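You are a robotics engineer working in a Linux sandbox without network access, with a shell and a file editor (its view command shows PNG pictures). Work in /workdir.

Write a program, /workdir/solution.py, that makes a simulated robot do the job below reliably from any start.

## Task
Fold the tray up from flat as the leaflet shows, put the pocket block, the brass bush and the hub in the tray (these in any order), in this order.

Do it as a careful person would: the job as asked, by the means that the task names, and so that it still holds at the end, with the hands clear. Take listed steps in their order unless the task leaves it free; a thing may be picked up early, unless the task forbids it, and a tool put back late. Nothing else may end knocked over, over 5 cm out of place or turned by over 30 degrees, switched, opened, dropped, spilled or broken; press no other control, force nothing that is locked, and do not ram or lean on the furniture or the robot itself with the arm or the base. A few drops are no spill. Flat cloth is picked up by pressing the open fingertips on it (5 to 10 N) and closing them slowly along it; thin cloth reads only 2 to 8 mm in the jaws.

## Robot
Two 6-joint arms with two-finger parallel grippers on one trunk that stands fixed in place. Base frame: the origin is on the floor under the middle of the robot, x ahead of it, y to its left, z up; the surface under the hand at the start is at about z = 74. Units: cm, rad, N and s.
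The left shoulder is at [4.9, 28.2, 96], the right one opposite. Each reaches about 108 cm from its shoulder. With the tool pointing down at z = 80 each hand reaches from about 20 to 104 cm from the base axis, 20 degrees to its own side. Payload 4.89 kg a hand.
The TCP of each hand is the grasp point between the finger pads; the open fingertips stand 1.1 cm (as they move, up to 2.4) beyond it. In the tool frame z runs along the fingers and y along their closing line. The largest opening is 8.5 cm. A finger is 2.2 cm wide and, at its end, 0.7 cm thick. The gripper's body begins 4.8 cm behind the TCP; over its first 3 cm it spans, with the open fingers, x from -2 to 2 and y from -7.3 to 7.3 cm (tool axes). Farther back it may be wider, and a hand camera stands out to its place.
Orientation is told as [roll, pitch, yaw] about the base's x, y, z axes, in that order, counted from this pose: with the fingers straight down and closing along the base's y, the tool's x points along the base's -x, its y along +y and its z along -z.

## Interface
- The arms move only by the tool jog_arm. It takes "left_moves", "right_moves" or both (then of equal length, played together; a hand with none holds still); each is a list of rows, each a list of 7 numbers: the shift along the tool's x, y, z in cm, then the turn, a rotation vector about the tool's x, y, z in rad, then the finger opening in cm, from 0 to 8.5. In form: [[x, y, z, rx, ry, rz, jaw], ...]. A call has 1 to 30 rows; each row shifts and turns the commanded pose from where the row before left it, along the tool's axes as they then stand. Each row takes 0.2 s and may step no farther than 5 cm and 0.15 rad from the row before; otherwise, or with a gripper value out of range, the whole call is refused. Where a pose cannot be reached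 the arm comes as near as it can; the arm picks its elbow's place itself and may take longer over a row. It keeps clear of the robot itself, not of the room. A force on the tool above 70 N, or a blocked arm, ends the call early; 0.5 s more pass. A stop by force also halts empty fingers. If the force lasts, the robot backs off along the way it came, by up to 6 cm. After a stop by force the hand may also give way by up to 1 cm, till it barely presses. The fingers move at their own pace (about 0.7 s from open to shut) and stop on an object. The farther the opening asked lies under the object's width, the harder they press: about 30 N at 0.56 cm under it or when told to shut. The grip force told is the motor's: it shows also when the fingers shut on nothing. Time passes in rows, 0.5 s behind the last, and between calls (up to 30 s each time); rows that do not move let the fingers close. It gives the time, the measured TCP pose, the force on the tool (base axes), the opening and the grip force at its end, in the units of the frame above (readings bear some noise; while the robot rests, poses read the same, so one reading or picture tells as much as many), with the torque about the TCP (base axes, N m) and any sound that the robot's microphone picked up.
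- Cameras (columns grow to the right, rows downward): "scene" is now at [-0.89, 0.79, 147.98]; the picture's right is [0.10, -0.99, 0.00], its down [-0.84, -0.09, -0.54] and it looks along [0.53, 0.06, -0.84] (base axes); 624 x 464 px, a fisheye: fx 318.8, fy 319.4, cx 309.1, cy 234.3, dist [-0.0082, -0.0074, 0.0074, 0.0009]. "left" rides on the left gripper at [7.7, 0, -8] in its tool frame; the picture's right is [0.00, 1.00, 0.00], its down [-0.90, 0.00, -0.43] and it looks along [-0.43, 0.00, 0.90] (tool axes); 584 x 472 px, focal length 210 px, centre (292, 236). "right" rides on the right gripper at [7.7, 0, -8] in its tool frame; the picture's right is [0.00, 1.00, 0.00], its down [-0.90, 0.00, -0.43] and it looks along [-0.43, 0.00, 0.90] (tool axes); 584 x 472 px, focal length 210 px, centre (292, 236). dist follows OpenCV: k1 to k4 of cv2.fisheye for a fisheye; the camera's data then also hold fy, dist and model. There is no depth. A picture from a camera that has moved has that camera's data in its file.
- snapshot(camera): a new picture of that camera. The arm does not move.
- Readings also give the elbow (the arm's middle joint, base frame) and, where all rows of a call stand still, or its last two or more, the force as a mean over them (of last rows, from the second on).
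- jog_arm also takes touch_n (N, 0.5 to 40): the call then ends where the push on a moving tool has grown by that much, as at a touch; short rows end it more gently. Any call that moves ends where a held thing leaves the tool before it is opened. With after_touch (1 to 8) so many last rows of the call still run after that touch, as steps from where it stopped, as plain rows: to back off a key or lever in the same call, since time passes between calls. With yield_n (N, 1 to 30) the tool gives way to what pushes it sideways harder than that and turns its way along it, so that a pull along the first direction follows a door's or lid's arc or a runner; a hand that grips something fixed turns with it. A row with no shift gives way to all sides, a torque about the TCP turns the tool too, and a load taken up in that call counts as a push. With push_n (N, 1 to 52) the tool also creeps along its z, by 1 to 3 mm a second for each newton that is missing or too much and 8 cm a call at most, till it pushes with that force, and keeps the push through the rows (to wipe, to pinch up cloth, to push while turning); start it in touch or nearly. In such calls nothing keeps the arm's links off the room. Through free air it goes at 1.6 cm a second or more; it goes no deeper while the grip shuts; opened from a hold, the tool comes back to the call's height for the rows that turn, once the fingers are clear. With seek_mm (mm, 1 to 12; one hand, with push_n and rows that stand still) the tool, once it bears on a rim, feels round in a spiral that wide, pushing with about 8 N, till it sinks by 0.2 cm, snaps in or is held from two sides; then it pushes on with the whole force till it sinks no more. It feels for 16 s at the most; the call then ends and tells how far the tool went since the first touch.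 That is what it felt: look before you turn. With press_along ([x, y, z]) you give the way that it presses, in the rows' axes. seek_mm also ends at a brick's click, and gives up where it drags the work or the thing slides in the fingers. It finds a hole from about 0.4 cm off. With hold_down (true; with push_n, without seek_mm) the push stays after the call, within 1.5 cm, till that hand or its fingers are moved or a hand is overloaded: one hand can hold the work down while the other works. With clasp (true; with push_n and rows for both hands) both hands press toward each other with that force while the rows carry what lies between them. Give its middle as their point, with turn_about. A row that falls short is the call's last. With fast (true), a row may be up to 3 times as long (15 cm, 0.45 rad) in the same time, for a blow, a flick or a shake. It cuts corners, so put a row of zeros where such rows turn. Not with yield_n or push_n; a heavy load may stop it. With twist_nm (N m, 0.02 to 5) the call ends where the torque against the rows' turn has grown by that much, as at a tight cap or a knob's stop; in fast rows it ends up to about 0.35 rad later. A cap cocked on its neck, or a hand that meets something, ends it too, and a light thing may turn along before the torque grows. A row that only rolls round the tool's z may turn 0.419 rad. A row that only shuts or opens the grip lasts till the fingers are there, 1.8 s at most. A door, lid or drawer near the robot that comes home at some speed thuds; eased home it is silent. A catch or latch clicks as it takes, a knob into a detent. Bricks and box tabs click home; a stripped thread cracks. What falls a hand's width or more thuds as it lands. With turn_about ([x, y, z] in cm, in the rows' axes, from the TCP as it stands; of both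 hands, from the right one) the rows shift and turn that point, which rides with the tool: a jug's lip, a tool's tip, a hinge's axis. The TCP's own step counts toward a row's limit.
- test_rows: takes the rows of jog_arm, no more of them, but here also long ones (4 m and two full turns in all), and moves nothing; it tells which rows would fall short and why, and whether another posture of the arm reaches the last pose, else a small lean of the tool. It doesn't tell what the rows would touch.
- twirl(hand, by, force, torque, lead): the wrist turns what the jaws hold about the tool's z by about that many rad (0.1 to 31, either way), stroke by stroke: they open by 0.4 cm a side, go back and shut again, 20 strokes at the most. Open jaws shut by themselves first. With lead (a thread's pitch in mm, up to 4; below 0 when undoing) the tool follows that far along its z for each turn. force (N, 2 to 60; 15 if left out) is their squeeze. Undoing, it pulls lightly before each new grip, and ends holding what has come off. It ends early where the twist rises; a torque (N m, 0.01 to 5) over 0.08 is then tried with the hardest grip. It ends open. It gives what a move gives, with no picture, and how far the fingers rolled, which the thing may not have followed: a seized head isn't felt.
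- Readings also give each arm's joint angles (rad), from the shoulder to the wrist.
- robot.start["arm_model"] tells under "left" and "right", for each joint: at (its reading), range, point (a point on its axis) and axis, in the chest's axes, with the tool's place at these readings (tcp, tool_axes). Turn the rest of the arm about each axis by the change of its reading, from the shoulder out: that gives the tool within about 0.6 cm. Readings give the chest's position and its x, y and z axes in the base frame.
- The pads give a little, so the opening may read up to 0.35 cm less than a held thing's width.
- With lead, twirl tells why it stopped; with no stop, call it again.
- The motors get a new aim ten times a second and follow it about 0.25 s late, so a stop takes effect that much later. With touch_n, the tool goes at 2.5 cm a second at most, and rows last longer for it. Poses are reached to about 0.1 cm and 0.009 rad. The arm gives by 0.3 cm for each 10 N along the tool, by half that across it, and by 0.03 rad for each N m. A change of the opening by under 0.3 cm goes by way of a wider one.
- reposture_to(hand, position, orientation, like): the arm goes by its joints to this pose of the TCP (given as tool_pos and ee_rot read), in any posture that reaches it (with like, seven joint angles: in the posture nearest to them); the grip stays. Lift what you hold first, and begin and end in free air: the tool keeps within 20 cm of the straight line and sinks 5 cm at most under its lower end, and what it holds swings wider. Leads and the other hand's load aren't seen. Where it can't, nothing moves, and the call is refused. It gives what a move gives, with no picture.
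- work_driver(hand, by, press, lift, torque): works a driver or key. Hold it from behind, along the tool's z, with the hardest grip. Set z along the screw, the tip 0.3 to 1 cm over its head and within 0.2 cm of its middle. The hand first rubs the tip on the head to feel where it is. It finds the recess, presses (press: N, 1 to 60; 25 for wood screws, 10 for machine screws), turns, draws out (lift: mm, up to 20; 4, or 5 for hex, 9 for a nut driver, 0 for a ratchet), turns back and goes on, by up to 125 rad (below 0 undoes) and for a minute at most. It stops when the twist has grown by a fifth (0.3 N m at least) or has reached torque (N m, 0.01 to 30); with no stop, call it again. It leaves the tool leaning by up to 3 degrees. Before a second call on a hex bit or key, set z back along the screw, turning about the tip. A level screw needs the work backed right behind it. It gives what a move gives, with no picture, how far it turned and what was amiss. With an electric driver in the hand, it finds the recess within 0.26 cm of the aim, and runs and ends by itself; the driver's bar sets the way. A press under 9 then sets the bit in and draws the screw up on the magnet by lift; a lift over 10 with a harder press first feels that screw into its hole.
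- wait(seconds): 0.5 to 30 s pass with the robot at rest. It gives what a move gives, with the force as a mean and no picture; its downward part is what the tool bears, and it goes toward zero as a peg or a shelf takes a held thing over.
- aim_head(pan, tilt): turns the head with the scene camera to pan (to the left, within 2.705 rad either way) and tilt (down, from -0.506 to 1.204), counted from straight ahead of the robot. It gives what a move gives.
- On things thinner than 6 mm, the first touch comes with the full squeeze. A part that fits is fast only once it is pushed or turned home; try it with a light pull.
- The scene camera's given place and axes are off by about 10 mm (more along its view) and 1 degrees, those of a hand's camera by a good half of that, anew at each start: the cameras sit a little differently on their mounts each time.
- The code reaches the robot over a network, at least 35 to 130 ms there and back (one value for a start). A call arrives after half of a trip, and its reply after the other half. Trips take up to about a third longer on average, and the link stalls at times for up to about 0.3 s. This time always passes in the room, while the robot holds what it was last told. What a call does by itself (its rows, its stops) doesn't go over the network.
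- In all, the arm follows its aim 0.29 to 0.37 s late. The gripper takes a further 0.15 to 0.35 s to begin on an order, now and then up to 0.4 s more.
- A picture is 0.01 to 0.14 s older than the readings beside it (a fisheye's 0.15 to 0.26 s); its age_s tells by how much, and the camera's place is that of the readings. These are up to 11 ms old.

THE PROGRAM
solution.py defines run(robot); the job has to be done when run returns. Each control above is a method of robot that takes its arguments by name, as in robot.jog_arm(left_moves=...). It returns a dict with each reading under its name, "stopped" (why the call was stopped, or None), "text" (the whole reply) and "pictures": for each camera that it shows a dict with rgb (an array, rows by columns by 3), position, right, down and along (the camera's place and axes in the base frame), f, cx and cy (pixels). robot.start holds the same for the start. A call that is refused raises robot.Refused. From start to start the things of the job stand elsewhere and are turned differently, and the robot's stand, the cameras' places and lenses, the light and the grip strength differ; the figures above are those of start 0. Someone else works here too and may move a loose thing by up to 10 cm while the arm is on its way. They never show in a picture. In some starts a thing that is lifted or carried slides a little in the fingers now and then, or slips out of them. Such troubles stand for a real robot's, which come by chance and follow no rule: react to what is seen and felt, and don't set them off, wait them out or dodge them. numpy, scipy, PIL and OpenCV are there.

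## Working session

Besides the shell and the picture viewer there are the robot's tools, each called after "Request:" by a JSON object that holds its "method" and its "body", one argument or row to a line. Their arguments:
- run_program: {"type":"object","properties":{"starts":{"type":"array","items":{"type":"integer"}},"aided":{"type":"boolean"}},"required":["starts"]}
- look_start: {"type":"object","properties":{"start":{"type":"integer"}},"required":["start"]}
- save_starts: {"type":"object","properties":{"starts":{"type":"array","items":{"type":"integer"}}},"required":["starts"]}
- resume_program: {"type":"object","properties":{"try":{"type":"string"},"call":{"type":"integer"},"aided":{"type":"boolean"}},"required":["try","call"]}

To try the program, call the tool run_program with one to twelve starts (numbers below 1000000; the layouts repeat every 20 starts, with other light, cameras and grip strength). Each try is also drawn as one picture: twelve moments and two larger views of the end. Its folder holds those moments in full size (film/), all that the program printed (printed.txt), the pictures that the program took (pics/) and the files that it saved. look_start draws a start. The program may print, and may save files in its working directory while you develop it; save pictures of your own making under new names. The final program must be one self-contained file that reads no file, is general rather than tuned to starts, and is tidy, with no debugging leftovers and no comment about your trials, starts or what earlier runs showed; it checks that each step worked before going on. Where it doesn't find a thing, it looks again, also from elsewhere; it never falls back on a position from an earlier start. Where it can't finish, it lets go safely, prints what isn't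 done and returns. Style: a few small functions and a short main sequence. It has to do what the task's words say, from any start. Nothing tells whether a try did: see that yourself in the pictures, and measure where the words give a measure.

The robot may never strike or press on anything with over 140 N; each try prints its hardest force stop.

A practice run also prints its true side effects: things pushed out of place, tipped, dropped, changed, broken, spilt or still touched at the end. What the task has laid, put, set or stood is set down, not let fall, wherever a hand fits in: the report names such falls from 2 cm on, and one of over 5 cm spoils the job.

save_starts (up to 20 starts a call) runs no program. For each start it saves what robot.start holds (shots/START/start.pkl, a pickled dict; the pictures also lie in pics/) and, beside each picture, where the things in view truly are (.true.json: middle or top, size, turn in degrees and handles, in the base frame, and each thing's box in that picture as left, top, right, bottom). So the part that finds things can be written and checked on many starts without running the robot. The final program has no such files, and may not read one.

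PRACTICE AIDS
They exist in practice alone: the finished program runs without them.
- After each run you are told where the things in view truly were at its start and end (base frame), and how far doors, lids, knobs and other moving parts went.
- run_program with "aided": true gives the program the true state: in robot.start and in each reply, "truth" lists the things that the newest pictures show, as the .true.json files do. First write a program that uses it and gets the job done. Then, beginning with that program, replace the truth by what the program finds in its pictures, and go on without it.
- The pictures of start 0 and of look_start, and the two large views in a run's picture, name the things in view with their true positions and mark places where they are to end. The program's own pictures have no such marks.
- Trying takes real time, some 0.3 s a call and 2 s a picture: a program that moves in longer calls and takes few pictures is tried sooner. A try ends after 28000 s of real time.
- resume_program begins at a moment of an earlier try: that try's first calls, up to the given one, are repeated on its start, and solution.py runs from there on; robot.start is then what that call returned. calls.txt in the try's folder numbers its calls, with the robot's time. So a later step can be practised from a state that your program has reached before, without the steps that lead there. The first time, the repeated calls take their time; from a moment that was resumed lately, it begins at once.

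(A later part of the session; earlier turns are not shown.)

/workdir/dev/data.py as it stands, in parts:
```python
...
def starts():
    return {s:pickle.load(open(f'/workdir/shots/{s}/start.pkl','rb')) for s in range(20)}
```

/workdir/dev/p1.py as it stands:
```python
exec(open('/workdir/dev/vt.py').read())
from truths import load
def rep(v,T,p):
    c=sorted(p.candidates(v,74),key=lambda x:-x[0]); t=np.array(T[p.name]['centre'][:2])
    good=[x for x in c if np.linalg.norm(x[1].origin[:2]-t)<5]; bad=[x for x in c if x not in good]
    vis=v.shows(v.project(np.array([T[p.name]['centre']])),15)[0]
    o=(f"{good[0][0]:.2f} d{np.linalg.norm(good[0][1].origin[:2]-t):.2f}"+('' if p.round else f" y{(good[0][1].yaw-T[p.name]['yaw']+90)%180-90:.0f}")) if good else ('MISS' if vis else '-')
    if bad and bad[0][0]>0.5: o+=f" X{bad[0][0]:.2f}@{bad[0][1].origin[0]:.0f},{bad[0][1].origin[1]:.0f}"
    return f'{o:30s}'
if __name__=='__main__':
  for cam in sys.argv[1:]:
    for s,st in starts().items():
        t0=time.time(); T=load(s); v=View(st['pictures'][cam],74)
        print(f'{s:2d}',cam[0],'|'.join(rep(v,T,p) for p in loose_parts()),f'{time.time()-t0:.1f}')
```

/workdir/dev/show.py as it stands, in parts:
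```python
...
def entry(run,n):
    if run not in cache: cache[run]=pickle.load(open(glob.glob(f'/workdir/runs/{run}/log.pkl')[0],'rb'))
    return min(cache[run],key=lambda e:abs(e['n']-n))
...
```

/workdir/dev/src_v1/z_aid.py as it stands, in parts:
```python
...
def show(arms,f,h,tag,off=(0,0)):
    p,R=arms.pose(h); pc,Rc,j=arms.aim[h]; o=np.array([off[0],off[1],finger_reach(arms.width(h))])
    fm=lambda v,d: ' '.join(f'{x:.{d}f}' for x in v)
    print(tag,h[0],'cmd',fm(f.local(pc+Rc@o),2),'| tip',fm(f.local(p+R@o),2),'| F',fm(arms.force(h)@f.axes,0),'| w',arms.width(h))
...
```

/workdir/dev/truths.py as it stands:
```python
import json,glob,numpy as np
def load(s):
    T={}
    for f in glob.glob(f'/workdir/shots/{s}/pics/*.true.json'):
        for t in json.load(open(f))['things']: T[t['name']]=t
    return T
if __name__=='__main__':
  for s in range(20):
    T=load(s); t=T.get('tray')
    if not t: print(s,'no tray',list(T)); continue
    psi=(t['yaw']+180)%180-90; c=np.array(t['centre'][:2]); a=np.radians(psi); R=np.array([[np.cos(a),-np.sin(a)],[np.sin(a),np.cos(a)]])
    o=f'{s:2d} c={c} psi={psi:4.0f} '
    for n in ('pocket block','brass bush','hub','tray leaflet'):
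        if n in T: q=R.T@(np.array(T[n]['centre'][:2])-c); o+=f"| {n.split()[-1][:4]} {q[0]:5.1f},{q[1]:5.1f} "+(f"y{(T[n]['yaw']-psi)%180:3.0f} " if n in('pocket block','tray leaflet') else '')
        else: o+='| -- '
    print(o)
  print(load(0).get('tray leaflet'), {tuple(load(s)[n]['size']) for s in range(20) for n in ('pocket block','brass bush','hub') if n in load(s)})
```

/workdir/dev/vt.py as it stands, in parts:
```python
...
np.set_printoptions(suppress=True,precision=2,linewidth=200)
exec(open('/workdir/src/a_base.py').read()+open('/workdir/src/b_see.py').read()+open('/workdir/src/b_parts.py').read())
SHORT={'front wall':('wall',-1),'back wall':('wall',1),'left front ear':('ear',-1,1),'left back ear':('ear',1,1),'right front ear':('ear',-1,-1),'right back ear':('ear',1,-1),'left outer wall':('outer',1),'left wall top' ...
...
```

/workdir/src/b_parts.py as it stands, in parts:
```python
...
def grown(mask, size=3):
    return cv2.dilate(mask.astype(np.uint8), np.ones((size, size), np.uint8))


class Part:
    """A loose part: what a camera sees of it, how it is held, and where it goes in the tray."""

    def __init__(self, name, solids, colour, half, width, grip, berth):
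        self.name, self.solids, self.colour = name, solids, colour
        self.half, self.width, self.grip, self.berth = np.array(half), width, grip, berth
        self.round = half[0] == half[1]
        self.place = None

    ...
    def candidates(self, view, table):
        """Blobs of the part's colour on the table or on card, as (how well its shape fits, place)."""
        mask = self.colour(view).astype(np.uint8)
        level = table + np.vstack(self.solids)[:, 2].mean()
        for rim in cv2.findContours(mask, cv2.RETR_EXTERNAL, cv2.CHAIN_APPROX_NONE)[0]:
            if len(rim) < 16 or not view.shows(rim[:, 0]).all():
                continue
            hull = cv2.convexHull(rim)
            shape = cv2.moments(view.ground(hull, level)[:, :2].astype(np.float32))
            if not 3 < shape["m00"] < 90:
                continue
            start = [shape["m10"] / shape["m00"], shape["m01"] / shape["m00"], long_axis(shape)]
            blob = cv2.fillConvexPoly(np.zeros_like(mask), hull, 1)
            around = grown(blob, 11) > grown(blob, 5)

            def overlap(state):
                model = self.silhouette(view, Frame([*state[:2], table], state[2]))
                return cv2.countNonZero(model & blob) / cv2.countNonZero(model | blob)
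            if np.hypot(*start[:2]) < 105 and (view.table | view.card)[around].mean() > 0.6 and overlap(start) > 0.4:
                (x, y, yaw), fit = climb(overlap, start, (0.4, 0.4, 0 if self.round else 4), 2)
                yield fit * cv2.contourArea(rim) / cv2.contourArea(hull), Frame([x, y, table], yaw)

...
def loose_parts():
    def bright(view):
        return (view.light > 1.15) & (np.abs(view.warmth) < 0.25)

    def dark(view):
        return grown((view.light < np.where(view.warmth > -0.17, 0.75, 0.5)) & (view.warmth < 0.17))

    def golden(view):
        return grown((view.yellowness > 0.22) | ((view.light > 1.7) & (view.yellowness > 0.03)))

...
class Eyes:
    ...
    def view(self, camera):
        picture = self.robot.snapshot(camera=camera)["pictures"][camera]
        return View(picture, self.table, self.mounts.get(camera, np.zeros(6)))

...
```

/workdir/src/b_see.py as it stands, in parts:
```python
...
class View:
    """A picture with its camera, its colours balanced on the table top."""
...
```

```bash
cd /workdir && python - <<'EOF'
s=open('src/b_parts.py').read()
s=s.replace("return (view.light > 1.15) & (np.abs(view.warmth) < 0.25)","return shrunk_back((view.light > np.where(view.warmth > -0.12, 0.85, 1.15)) & (np.abs(view.warmth) < 0.25) & ((view.warmth < 0.14) | (view.light > 1.15)))")
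s=s.replace("return grown((view.light < np.where(view.warmth > -0.17, 0.75, 0.5)) & (view.warmth < 0.17))","return grown(shrunk_back((view.light < np.where(view.warmth > -0.17, 0.75, 0.5)) & (view.warmth < 0.17),4))")
s=s.replace("class Part:","def shrunk_back(mask,size=3):\n    return cv2.morphologyEx(mask.astype(np.uint8), cv2.MORPH_OPEN, np.ones((size,size), np.uint8))\n\n\nclass Part:")
open('src/b_parts.py','w').write(s)
EOF
python dev/p3.py 032,031; python dev/p1.py scene | cut -c1-110; python dev/show.py 3 0.9 032_start12:293:block 032_start13:275:block 032_start7:430:block 032_start19:57:block 032_start15:20:hub 032_start15:50:hub
```

```text
pocket block key views 34 fits [0.   0.88 0.89 0.91 0.91 0.92 0.94 0.94 0.94 0.94 0.94 0.94] low: [('032_start12', 2, 'survey/scan', 0)]
  seen 78 of 302 err [0.15 0.19 0.23] yaw [0.28 1.29 1.82]
  false [('_start19', 57, 0.74, (np.float64(82.0), np.float64(-23.0)), True), ('_start19', 20, 0.73, (np.float64(82.0), np.float64(-23.0)), True), ('_start19', 38, 0.69, (np.float64(82.0), np.float64(-23.0)), True), ('_start19', 75, 0.69, (np.float64(82.0), np.float64(-23.0)), True), ('_start7', 412, 0.66, (np.float64(89.0), np.float64(-43.0)), True), ('_start12', 298, 0.65, (np.float64(92.0), np.float64(-35.0)), True)]
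hub key views 29 fits [0.   0.   0.   0.   0.   0.   0.   0.   0.   0.   0.89 0.89] low: [('032_start19', 20, 'ick_up/hover', 0), ('032_start19', 22, 'ick_up/hover', 0), ('032_start19', 38, 'ick_up/hover', 0), ('032_start19', 40, 'ick_up/hover', 0), ('032_start19', 57, 'ick_up/hover', 0), ('032_start19', 59, 'ick_up/hover', 0), ('032_start19', 75, 'ick_up/hover', 0), ('032_start19', 77, 'ick_up/hover', 0), ('032_start7', 451, 'ick_up/hover', 0), ('032_start7', 453, 'ick_up/hover', 0)]
  seen 102 of 302 err [0.19 0.53 0.58] yaw [0. 0. 0.]
  false [('_start12', 246, 0.49, (np.float64(56.0), np.float64(11.0)), True), ('_start7', 322, 0.47, (np.float64(47.0), np.float64(5.0)), True), ('_start15', 2, 0.46, (np.float64(93.0), np.float64(30.0)), True), ('_start13', 235, 0.46, (np.float64(68.0), np.float64(-24.0)), True), ('_start7', 391, 0.45, (np.float64(93.0), np.float64(29.0)), True), ('_start7', 412, 0.45, (np.float64(93.0), np.float64(29.0)), True)]
brass bush key views 29 fits [0.79 0.79 0.82 0.82 0.83 0.84 0.84 0.84 0.84 0.85 0.85 0.85] low: []
  seen 87 of 298 err [0.15 0.38 0.57] yaw [0. 0. 0.]
  false [('_start12', 2, 0.41, (np.float64(9.0), np.float64(58.0)), True), ('_start12', 298, 0.38, (np.float64(10.0), np.float64(58.0)), True), ('_start12', 311, 0.38, (np.float64(10.0), np.float64(58.0)), True), ('_start12', 12, 0.36, (np.float64(50.0), np.float64(43.0)), True)]
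 0 s 0.96 d0.81 y5                 |0.91 d1.08                    |0.89 d1.10                     0.2
 1 s 0.92 d0.73 y2                 |0.91 d1.65                    |0.86 d0.63                     0.1
 2 s 0.89 d1.52 y-0                |0.90 d1.82 X0.61@97,32        |0.85 d1.11 X0.51@6,61          0.2
 3 s 0.89 d1.99 y-1                |0.93 d1.55                    |0.84 d1.50                     0.1
 4 s 0.94 d1.26 y2 X0.60@88,-40    |0.90 d0.55                    |0.84 d0.35                     0.1
 5 s 0.85 d0.06 y-0                |0.91 d0.90                    |0.87 d0.39                     0.1
 6 s MISS                          |0.94 d4.11                    |0.87 d3.81                     0.1
 7 s 0.89 d1.34 y-1 X0.58@89,-43   |0.93 d1.20                    |0.87 d1.41                     0.1
 8 s 0.94 d0.33 y0                 |0.92 d0.53                    |0.83 d0.80                     0.1
 9 s 0.91 d0.15 y-1 X0.55@93,-45   |0.92 d0.65                    |0.86 d0.88                     0.1
10 s 0.87 d1.16 y-3                |0.94 d0.93                    |0.80 d0.87 X0.63@6,58          0.1
11 s 0.87 d2.22 y-1                |0.91 d0.63                    |0.89 d1.50                     0.1
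12 s 0.89 d2.49 y-2 X0.60@92,-35   |0.92 d0.70                    |0.81 d0.78                     0.1
13 s 0.86 d1.78 y-3                |0.90 d0.62                    |0.87 d1.20                     0.2
14 s 0.90 d1.04 y-1 X0.51@96,-34   |0.93 d2.22                    |0.81 d1.12                     0.2
15 s 0.89 d1.58 y-2 X0.57@87,-41   |0.91 d0.91                    |0.85 d0.41                     0.2
16 s 0.86 d2.03 y2 X0.61@96,-34    |0.93 d2.51                    |0.86 d2.07                     0.2
17 s 0.90 d3.89 y2                 |0.91 d1.97                    |0.84 d2.51                     0.1
18 s 0.91 d1.24 y2                 |0.94 d2.01                    |0.87 d1.60                     0.1
19 s 0.85 d2.59 y3                 |0.91 d2.78                    |0.84 d1.79                     0.1
```

View /workdir/mine/m.png

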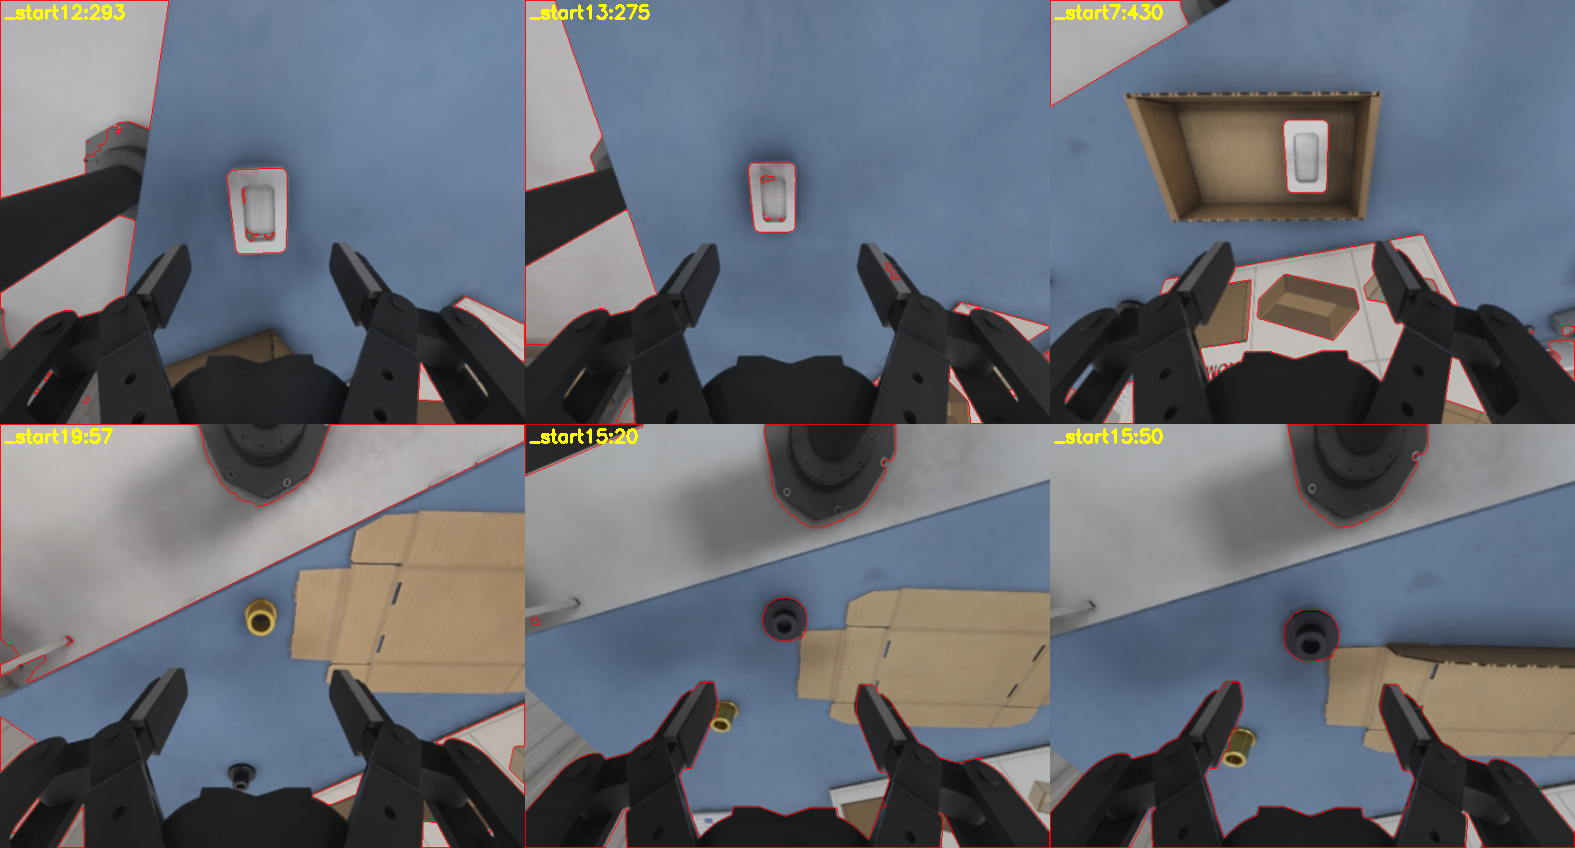

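```bash
cd /workdir && cat > /tmp/a.py <<'EOF'
exec(open('/workdir/dev/show.py').read().split("if __name__")[0])
ims=[]
for v in (View(entry('032_start12',2)['pic'],74),View(starts()[6]['pictures']['scene'],74)):
    im=np.clip(v.rgb,0,255).astype(np.uint8)[...,::-1].copy(); m=loose_parts()[0].colour(v).astype(np.uint8)
    cv2.drawContours(im,cv2.findContours(m,cv2.RETR_LIST,cv2.CHAIN_APPROX_NONE)[0],-1,(0,0,255),1); ims.append(cv2.resize(im[80:380,:400],None,fx=1.8,fy=1.8))
cv2.imwrite('/workdir/mine/m.png',np.hstack(ims))
EOF
python /tmp/a.py
```

```text
(no output)
```

View /workdir/mine/m.png

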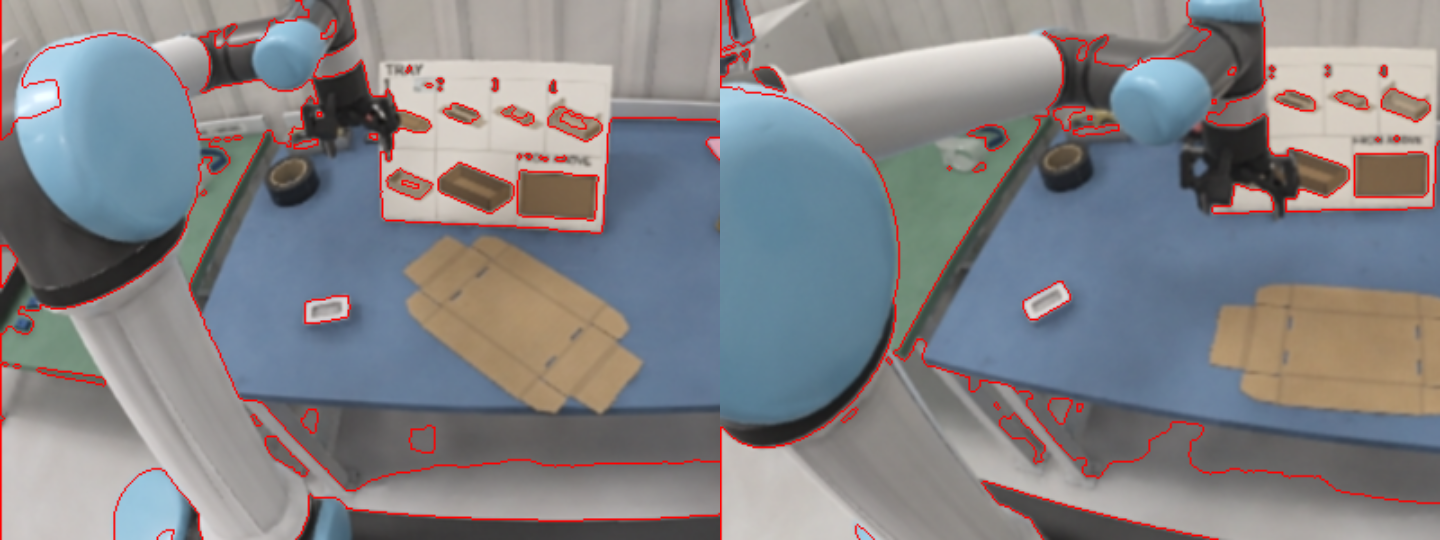

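```bash
cd /workdir && python - <<'EOF'
s=open('src/b_parts.py').read()
old=s[s.index("def shrunk_back"):s.index("class Part:")]
s=s.replace(old,'''def solid(mask):
    """A mask without its specks and thin lines."""
    return cv2.morphologyEx(mask.astype(np.uint8), cv2.MORPH_OPEN, np.ones((3, 3), np.uint8))


''')
old=s[s.index("        return shrunk_back((view.light >"):s.index("    def golden")]
s=s.replace(old,'''        return solid(view.light > np.where(np.abs(view.warmth) < 0.13, 0.85, 1.15)) & (np.abs(view.warmth) < 0.25)

    def dark(view):
        return grown(solid((view.light < np.where(view.warmth > -0.17, 0.75, 0.5)) & (view.warmth < 0.17)))

''')
s=s.replace("cv2.findContours(mask, cv2.RETR_EXTERNAL, cv2.CHAIN_APPROX_NONE)[0]:\n            if len(rim) < 16 or","cv2.findContours(mask, cv2.RETR_LIST, cv2.CHAIN_APPROX_NONE)[0]:\n            hole = cv2.contourArea(rim, oriented=True) > 0\n            if hole or len(rim) < 16 or")
open('src/b_parts.py','w').write(s)
EOF
python dev/p3.py 032,031 | cut -c1-420; python dev/p1.py scene | cut -c1-110 | grep -E "MISS|X0.[6-9]|0\.7"; awk '$1>=19 && $1<=37' runs/032_start19/trace.txt | cut -c1-230;  awk '$1>=128 && $1<=175' runs/032_start8/trace.txt | sed -e 's/lock_end.//' | cut -c1-260
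```

```text
pocket block key views 34 fits [0.88 0.88 0.89 0.91 0.91 0.92 0.94 0.94 0.94 0.94 0.94 0.94] low: []
  seen 78 of 302 err [0.15 0.19 0.23] yaw [0.36 1.3  1.78]
  false [('_start19', 57, 0.74, (np.float64(82.0), np.float64(-23.0)), True), ('_start19', 20, 0.73, (np.float64(82.0), np.float64(-23.0)), True), ('_start19', 38, 0.69, (np.float64(82.0), np.float64(-23.0)), True), ('_start19', 75, 0.69, (np.float64(82.0), np.float64(-23.0)), True), ('_start7', 412, 0.64, (np.float64(89.0), np.float64(-43.0)), True), ('_start12', 311, 0.63, (np.float64(92.0), np.float64(-36.0)), Tru
hub key views 29 fits [0.   0.   0.   0.   0.   0.   0.   0.   0.   0.   0.9  0.91] low: [('032_start19', 20, 'ick_up/hover', 0), ('032_start19', 22, 'ick_up/hover', 0), ('032_start19', 38, 'ick_up/hover', 0), ('032_start19', 40, 'ick_up/hover', 0), ('032_start19', 57, 'ick_up/hover', 0), ('032_start19', 59, 'ick_up/hover', 0), ('032_start19', 75, 'ick_up/hover', 0), ('032_start19', 77, 'ick_up/hover', 0), ('032_star
  seen 102 of 302 err [0.24 0.31 0.53] yaw [0. 0. 0.]
  false [('_start7', 343, 0.46, (np.float64(47.0), np.float64(5.0)), True), ('_start7', 412, 0.45, (np.float64(94.0), np.float64(31.0)), True), ('_start13', 264, 0.45, (np.float64(68.0), np.float64(-23.0)), True), ('_start7', 353, 0.44, (np.float64(46.0), np.float64(5.0)), True), ('_start7', 372, 0.44, (np.float64(47.0), np.float64(5.0)), True), ('_start13', 245, 0.43, (np.float64(68.0), np.float64(-24.0)), True)]
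brass bush key views 29 fits [0.79 0.79 0.82 0.82 0.83 0.84 0.84 0.84 0.84 0.85 0.85 0.85] low: []
  seen 87 of 298 err [0.15 0.38 0.57] yaw [0. 0. 0.]
  false [('_start12', 2, 0.41, (np.float64(9.0), np.float64(58.0)), True), ('_start12', 298, 0.38, (np.float64(10.0), np.float64(58.0)), True), ('_start12', 311, 0.38, (np.float64(10.0), np.float64(58.0)), True), ('_start12', 12, 0.36, (np.float64(50.0), np.float64(43.0)), True)]
 1 s 0.92 d0.73 y2                 |0.92 d1.29                    |0.86 d0.63                     0.1
 4 s 0.95 d1.27 y2 X0.63@88,-40    |0.91 d0.29                    |0.84 d0.35                     0.1
10 s 0.87 d1.17 y-3                |0.94 d0.68                    |0.80 d0.87 X0.63@6,58          0.1
12 s 0.89 d2.59 y0 X0.62@92,-36    |0.91 d0.45                    |0.81 d0.78                     0.1
16 s 0.86 d2.03 y2 X0.61@96,-34    |0.93 d2.19                    |0.86 d2.07                     0.1
 19 27s raise_wall/make_room/carry/pick_up/hover |R c -0.41 -25.78 13.05 t -0.33 -25.76 12.90 F -1 0 0 w 8.54/0  
 20 PART brass bush True fits 0.94 44.4 -22.2 err -0.01 0.05 yaw -49 z 75.6 tilt 0
 21 28s raise_wall/make_room/carry/pick_up/hover |R c -0.45 -25.76 8.05 t -0.63 -25.68 8.01 F -1 0 0 w 8.54/0  
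 22 PART brass bush True fits 0.92 44.5 -22.1 err 0.05 0.06 yaw -49 z 75.6 tilt 0
 23 30s raise_wall/make_room/carry/pick_up |R c -0.40 -25.72 6.57 t -0.28 -25.75 6.62 F -1 -1 -0 w 5.20/0  
 24 33s raise_wall/make_room/carry/pick_up/lower |R c -0.28 -25.75 1.12 t -0.27 -25.82 1.22 F -1 -1 0 w 5.20/0  
 25 36s raise_wall/make_room/carry/pick_up |R c -0.28 -25.75 0.84 t -0.27 -25.82 0.94 F 0 -0 0 w 2.93/34  
 26 37s raise_wall/make_room/carry/pick_up |R c -0.40 -25.72 8.29 t -0.50 -25.84 8.45 F -0 -0 -1 w 2.93/33  
 28 38s raise_wall/make_room/carry |R c -0.40 -25.72 8.15 t -0.48 -25.83 8.30 F 1 0 -1 w 2.93/34  
 29 39s raise_wall/make_room/carry/set_down |R c -0.40 -25.72 8.29 t -0.46 -25.83 8.50 F 0 -0 -2 w 2.93/34  
 30 42s raise_wall/make_room/carry/set_down/lower |R c -0.46 -25.82 2.80 t -0.43 -25.82 2.77 F 0 -0 -2 w 2.93/34  
 31 45s raise_wall/make_room/carry/set_down/lower |R c -0.46 -25.82 0.20 t -0.40 -25.81 0.96 F 0 0 -0 w 2.93/34 STOP stopped in row 11 (right hand): the force on the tool changed by as much as was asked; the commanded pose now  
 32 47s raise_wall/make_room/carry/set_down |R c -0.40 -25.81 1.13 t -0.40 -25.81 1.13 F 0 -0 -0 w 4.54/0  
 33 49s raise_wall/make_room/carry/set_down |R c -0.40 -25.81 12.13 t -0.42 -25.71 12.02 F 0 -1 -0 w 4.54/0  
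 34 52s withdraw |L c 3.00 12.00 15.00 t 3.06 12.08 15.13 F -0 -0 -0 w 0.00/27 |R c 3.00 -12.00 15.00 t 2.96 -12.07 15.14 F 1 0 0 w 0.01/27  
 35 SEE raise_wall/follow_tray q 0.97 at 55.9 0.9 -25.6 err -0.08 -0.01 
 36 55s raise_wall/make_room/carry/pick_up |L c -20.89 29.91 22.00 t -21.05 29.75 21.85 F -0 0 0 w 8.53/0  
 37 56s raise_wall/make_room/carry/pick_up/hover |R c -0.40 -25.72 13.04 t -0.17 -25.79 12.81 F -0 0 -1 w 8.48/0  
128 SEE hold_ears/follow_tray q 0.97 at 52.2 10.6 41.8 err -0.05 -0.05 w+=78/78 w-=75/74 e+-=88/89 e--=89/91 e++=89/90 o+=48/49 i+=24/23
129 287s hold_ears |R c -0.00 -10.70 6.20 t -0.02 -10.77 6.24 F -1 -1 -1 w 8.50/0  
130 297s hold_ears |R c -0.00 -10.70 4.36 t 0.16 -10.75 4.70 F 2 -2 8 w 5.84/2  
131 300s hold_ears |R c -0.00 -10.70 4.54 t 0.04 -10.73 4.78 F 0 0 6 w 6.67/1  
132 SEE hold_ears/follow_tray q 0.61 at 52.2 10.6 41.8 err -0.03 -0.06 w+=92/91 w-=77/89 e+-=88/89 e--=89/91 e++=89/90 o+=48/49 i+=24/23
134 SEE hold_ears/follow_tray q 0.96 at 52.2 10.6 41.8 err -0.03 -0.06 w+=90/91 w-=90/89 e+-=88/89 e--=89/91 e++=89/90 o+=48/49 i+=24/23
135 305s crease_flap |L c 0.00 19.30 5.45 t -0.01 19.95 5.82 F 0 -1 0 w 0.01/23 |r c -0.01 -10.68 4.54 t 0.04 -10.73 4.75 F 0 -0 6 w 6.67/1  left hand out of reach, approached as far as the arm can: row 16 (row 16: the arm would meet the robot's body; short by
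136 310s crease_flap |L c -0.00 10.25 5.42 t 0.01 10.49 5.38 F -5 -0 24 w 0.01/22 |r c -0.01 -10.68 4.54 t -0.01 -10.74 4.76 F -0 0 6 w 6.67/0  
137 311s crease_flap |L c 0.00 10.14 5.12 t 0.02 10.48 5.37 F -5 2 31 w 0.01/22 |r c -0.01 -10.68 4.54 t -0.02 -10.74 4.76 F -0 -1 6 w 6.67/0  
138 313s crease_flap |L c -0.00 10.10 4.70 t 0.03 10.46 5.35 F -7 5 45 w 0.01/22 |r c -0.01 -10.68 4.54 t -0.02 -10.72 4.74 F -0 -1 5 w 6.67/0  
139 315s crease_flap |L c 0.00 10.09 4.57 t 0.06 10.38 5.47 F -5 7 52 w 0.01/22 |r c -0.01 -10.68 4.54 t -0.03 -10.72 4.74 F -0 -1 5 w 6.67/0  
141 320s crease_flap |L c -0.00 14.95 9.00 t 0.00 15.05 8.39 F -0 0 -0 w 0.01/24 |r c -0.01 -10.68 4.54 t 0.04 -10.72 4.72 F 0 -0 6 w 6.67/0  
142 322s withdraw/rise |L c -0.00 14.95 12.61 t 0.10 14.66 11.90 F -1 -0 0 w 0.01/23 |r c -0.01 -10.68 4.54 t 0.04 -10.72 4.72 F 0 -1 6 w 6.67/1  
143 325s withdraw |L c 3.00 12.00 15.00 t 3.04 11.45 14.09 F 0 1 0 w 0.01/23 |r c -0.01 -10.68 4.54 t 0.04 -10.72 4.72 F 0 -0 6 w 6.67/0  
144 327s let_go/rise |R c -0.01 -10.68 11.78 t -0.06 -10.70 11.70 F -1 -0 -0 w 6.50/0  
145 328s withdraw/rise |R c -0.01 -10.68 12.08 t -0.07 -10.72 11.99 F 0 1 -1 w 6.50/0  
146 332s withdraw |L c 3.00 12.00 15.00 t 3.09 12.09 14.99 F -1 0 -1 w 0.01/23 |R c 3.00 -12.00 15.00 t 2.95 -12.12 15.02 F 1 -0 -0 w 0.00/25  
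147 SEE raise_end/follow_tray q 0.69 at 52.8 10.0 41.7 err 0.05 -0.06 w+=82/81 e+-=88/89 e--=89/92 e++=89/89 e-+=88/89 o+=53/52 t+=54/58 i+=21/17
149 SEE raise_end/follow_tray q 0.52 at 53.9 8.4 41.6 err 1.22 -1.69 w+=90/81 e+-=88/89 e--=89/92 e++=89/89 e-+=88/89 o+=49/52 t+=2/58 i+=27/17
152 SEE raise_end/follow_tray q 0.51 at 54.0 8.3 41.6 err 1.27 -1.76 w+=90/81 e+-=88/89 e--=89/92 e++=89/89 e-+=88/89 o+=49/52 t+=2/58 i+=27/17
155 SEE raise_end/follow_tray q 0.52 at 53.8 8.6 41.6 err 1.07 -1.48 w+=90/81 e+-=88/89 e--=89/92 e++=89/89 e-+=88/89 o+=51/52 t+=2/58 i+=27/17
156 336s withdraw |L c 3.00 12.00 15.00 t 3.05 12.00 15.09 F -0 0 0 w 0.01/23 |R c 3.00 -12.00 15.00 t 3.02 -11.89 15.03 F 0 0 0 w 0.00/25  
157 SEE raise_end/follow_tray q 0.70 at 52.8 10.0 41.7 err 0.07 -0.06 w+=81/81 e+-=88/89 e--=89/92 e++=89/89 e-+=88/89 o+=52/52 t+=54/58 i+=22/17
159 SEE raise_end/follow_tray q 0.54 at 53.8 8.7 41.7 err 1.07 -1.43 w+=90/81 e+-=88/89 e--=89/92 e++=89/89 e-+=88/89 o+=51/52 t+=2/58 i+=26/17
162 SEE raise_end/follow_tray q 0.53 at 53.9 8.5 41.6 err 1.19 -1.63 w+=90/81 e+-=88/89 e--=89/92 e++=89/89 e-+=88/89 o+=50/52 t+=2/58 i+=27/17
165 SEE raise_end/follow_tray q 0.53 at 53.8 8.6 41.6 err 1.12 -1.49 w+=90/81 e+-=88/89 e--=89/92 e++=89/89 e-+=88/89 o+=51/52 t+=2/58 i+=26/17
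166 340s withdraw |L c 3.00 12.00 15.00 t 3.03 12.00 14.98 F 0 1 0 w 0.01/24 |R c 3.00 -12.00 15.00 t 2.99 -12.11 15.02 F -0 0 -0 w 0.00/26  
167 SEE raise_end/follow_tray q 0.69 at 52.7 10.1 41.6 err 0.03 -0.00 w+=82/81 e+-=88/89 e--=89/92 e++=89/89 e-+=88/89 o+=53/52 t+=54/58 i+=21/17
169 SEE raise_end/follow_tray q 0.51 at 53.7 8.4 41.8 err 1.04 -1.65 w+=90/81 e+-=88/89 e--=89/92 e++=89/89 e-+=88/89 o+=51/52 t+=2/58 i+=26/17
172 SEE raise_end/follow_tray q 0.51 at 53.7 8.4 41.8 err 1.05 -1.66 w+=90/81 e+-=88/89 e--=89/92 e++=89/89 e-+=88/89 o+=51/52 t+=2/58 i+=26/17
175 SEE raise_end/follow_tray q 0.51 at 53.7 8.4 41.8 err 1.05 -1.66 w+=90/81 e+-=88/89 e--=89/92 e++=89/89 e-+=88/89 o+=51/52 t+=2/58 i+=26/17
```

```bash
cd /workdir && grep -h "out of reach" runs/032_*/trace.txt runs/029_*/trace.txt | sed -e 's/|[LRlr] c[^|]*w [0-9./]* //g' | cut -c1-260 | head; sed -n '133,137p' runs/032_start8/calls.txt | cut -c1-600; python dev/show.py 3 0.9 032_start8:147:t 032_start8:157:t 032_start8:150:t 032_start8:134:t 032_start19:27 032_start19:22
```

```text
135 305s lock_end/crease_flap (row 16: the arm would meet the robot's body; short by 0.9 cm and 0.105 rad)
NOTE 132.5 ['left hand out of reach, approached as far as the arm can: row 4 (row 4: joint 3 at its end (1 is at the shoulder); short by 3.7 cm and 0.0 rad)']
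133 300.4 s snapshot
134 300.6 s snapshot
135 304.9 s jog_arm
136 309.9 s jog_arm
137 311.4 s jog_arm
```

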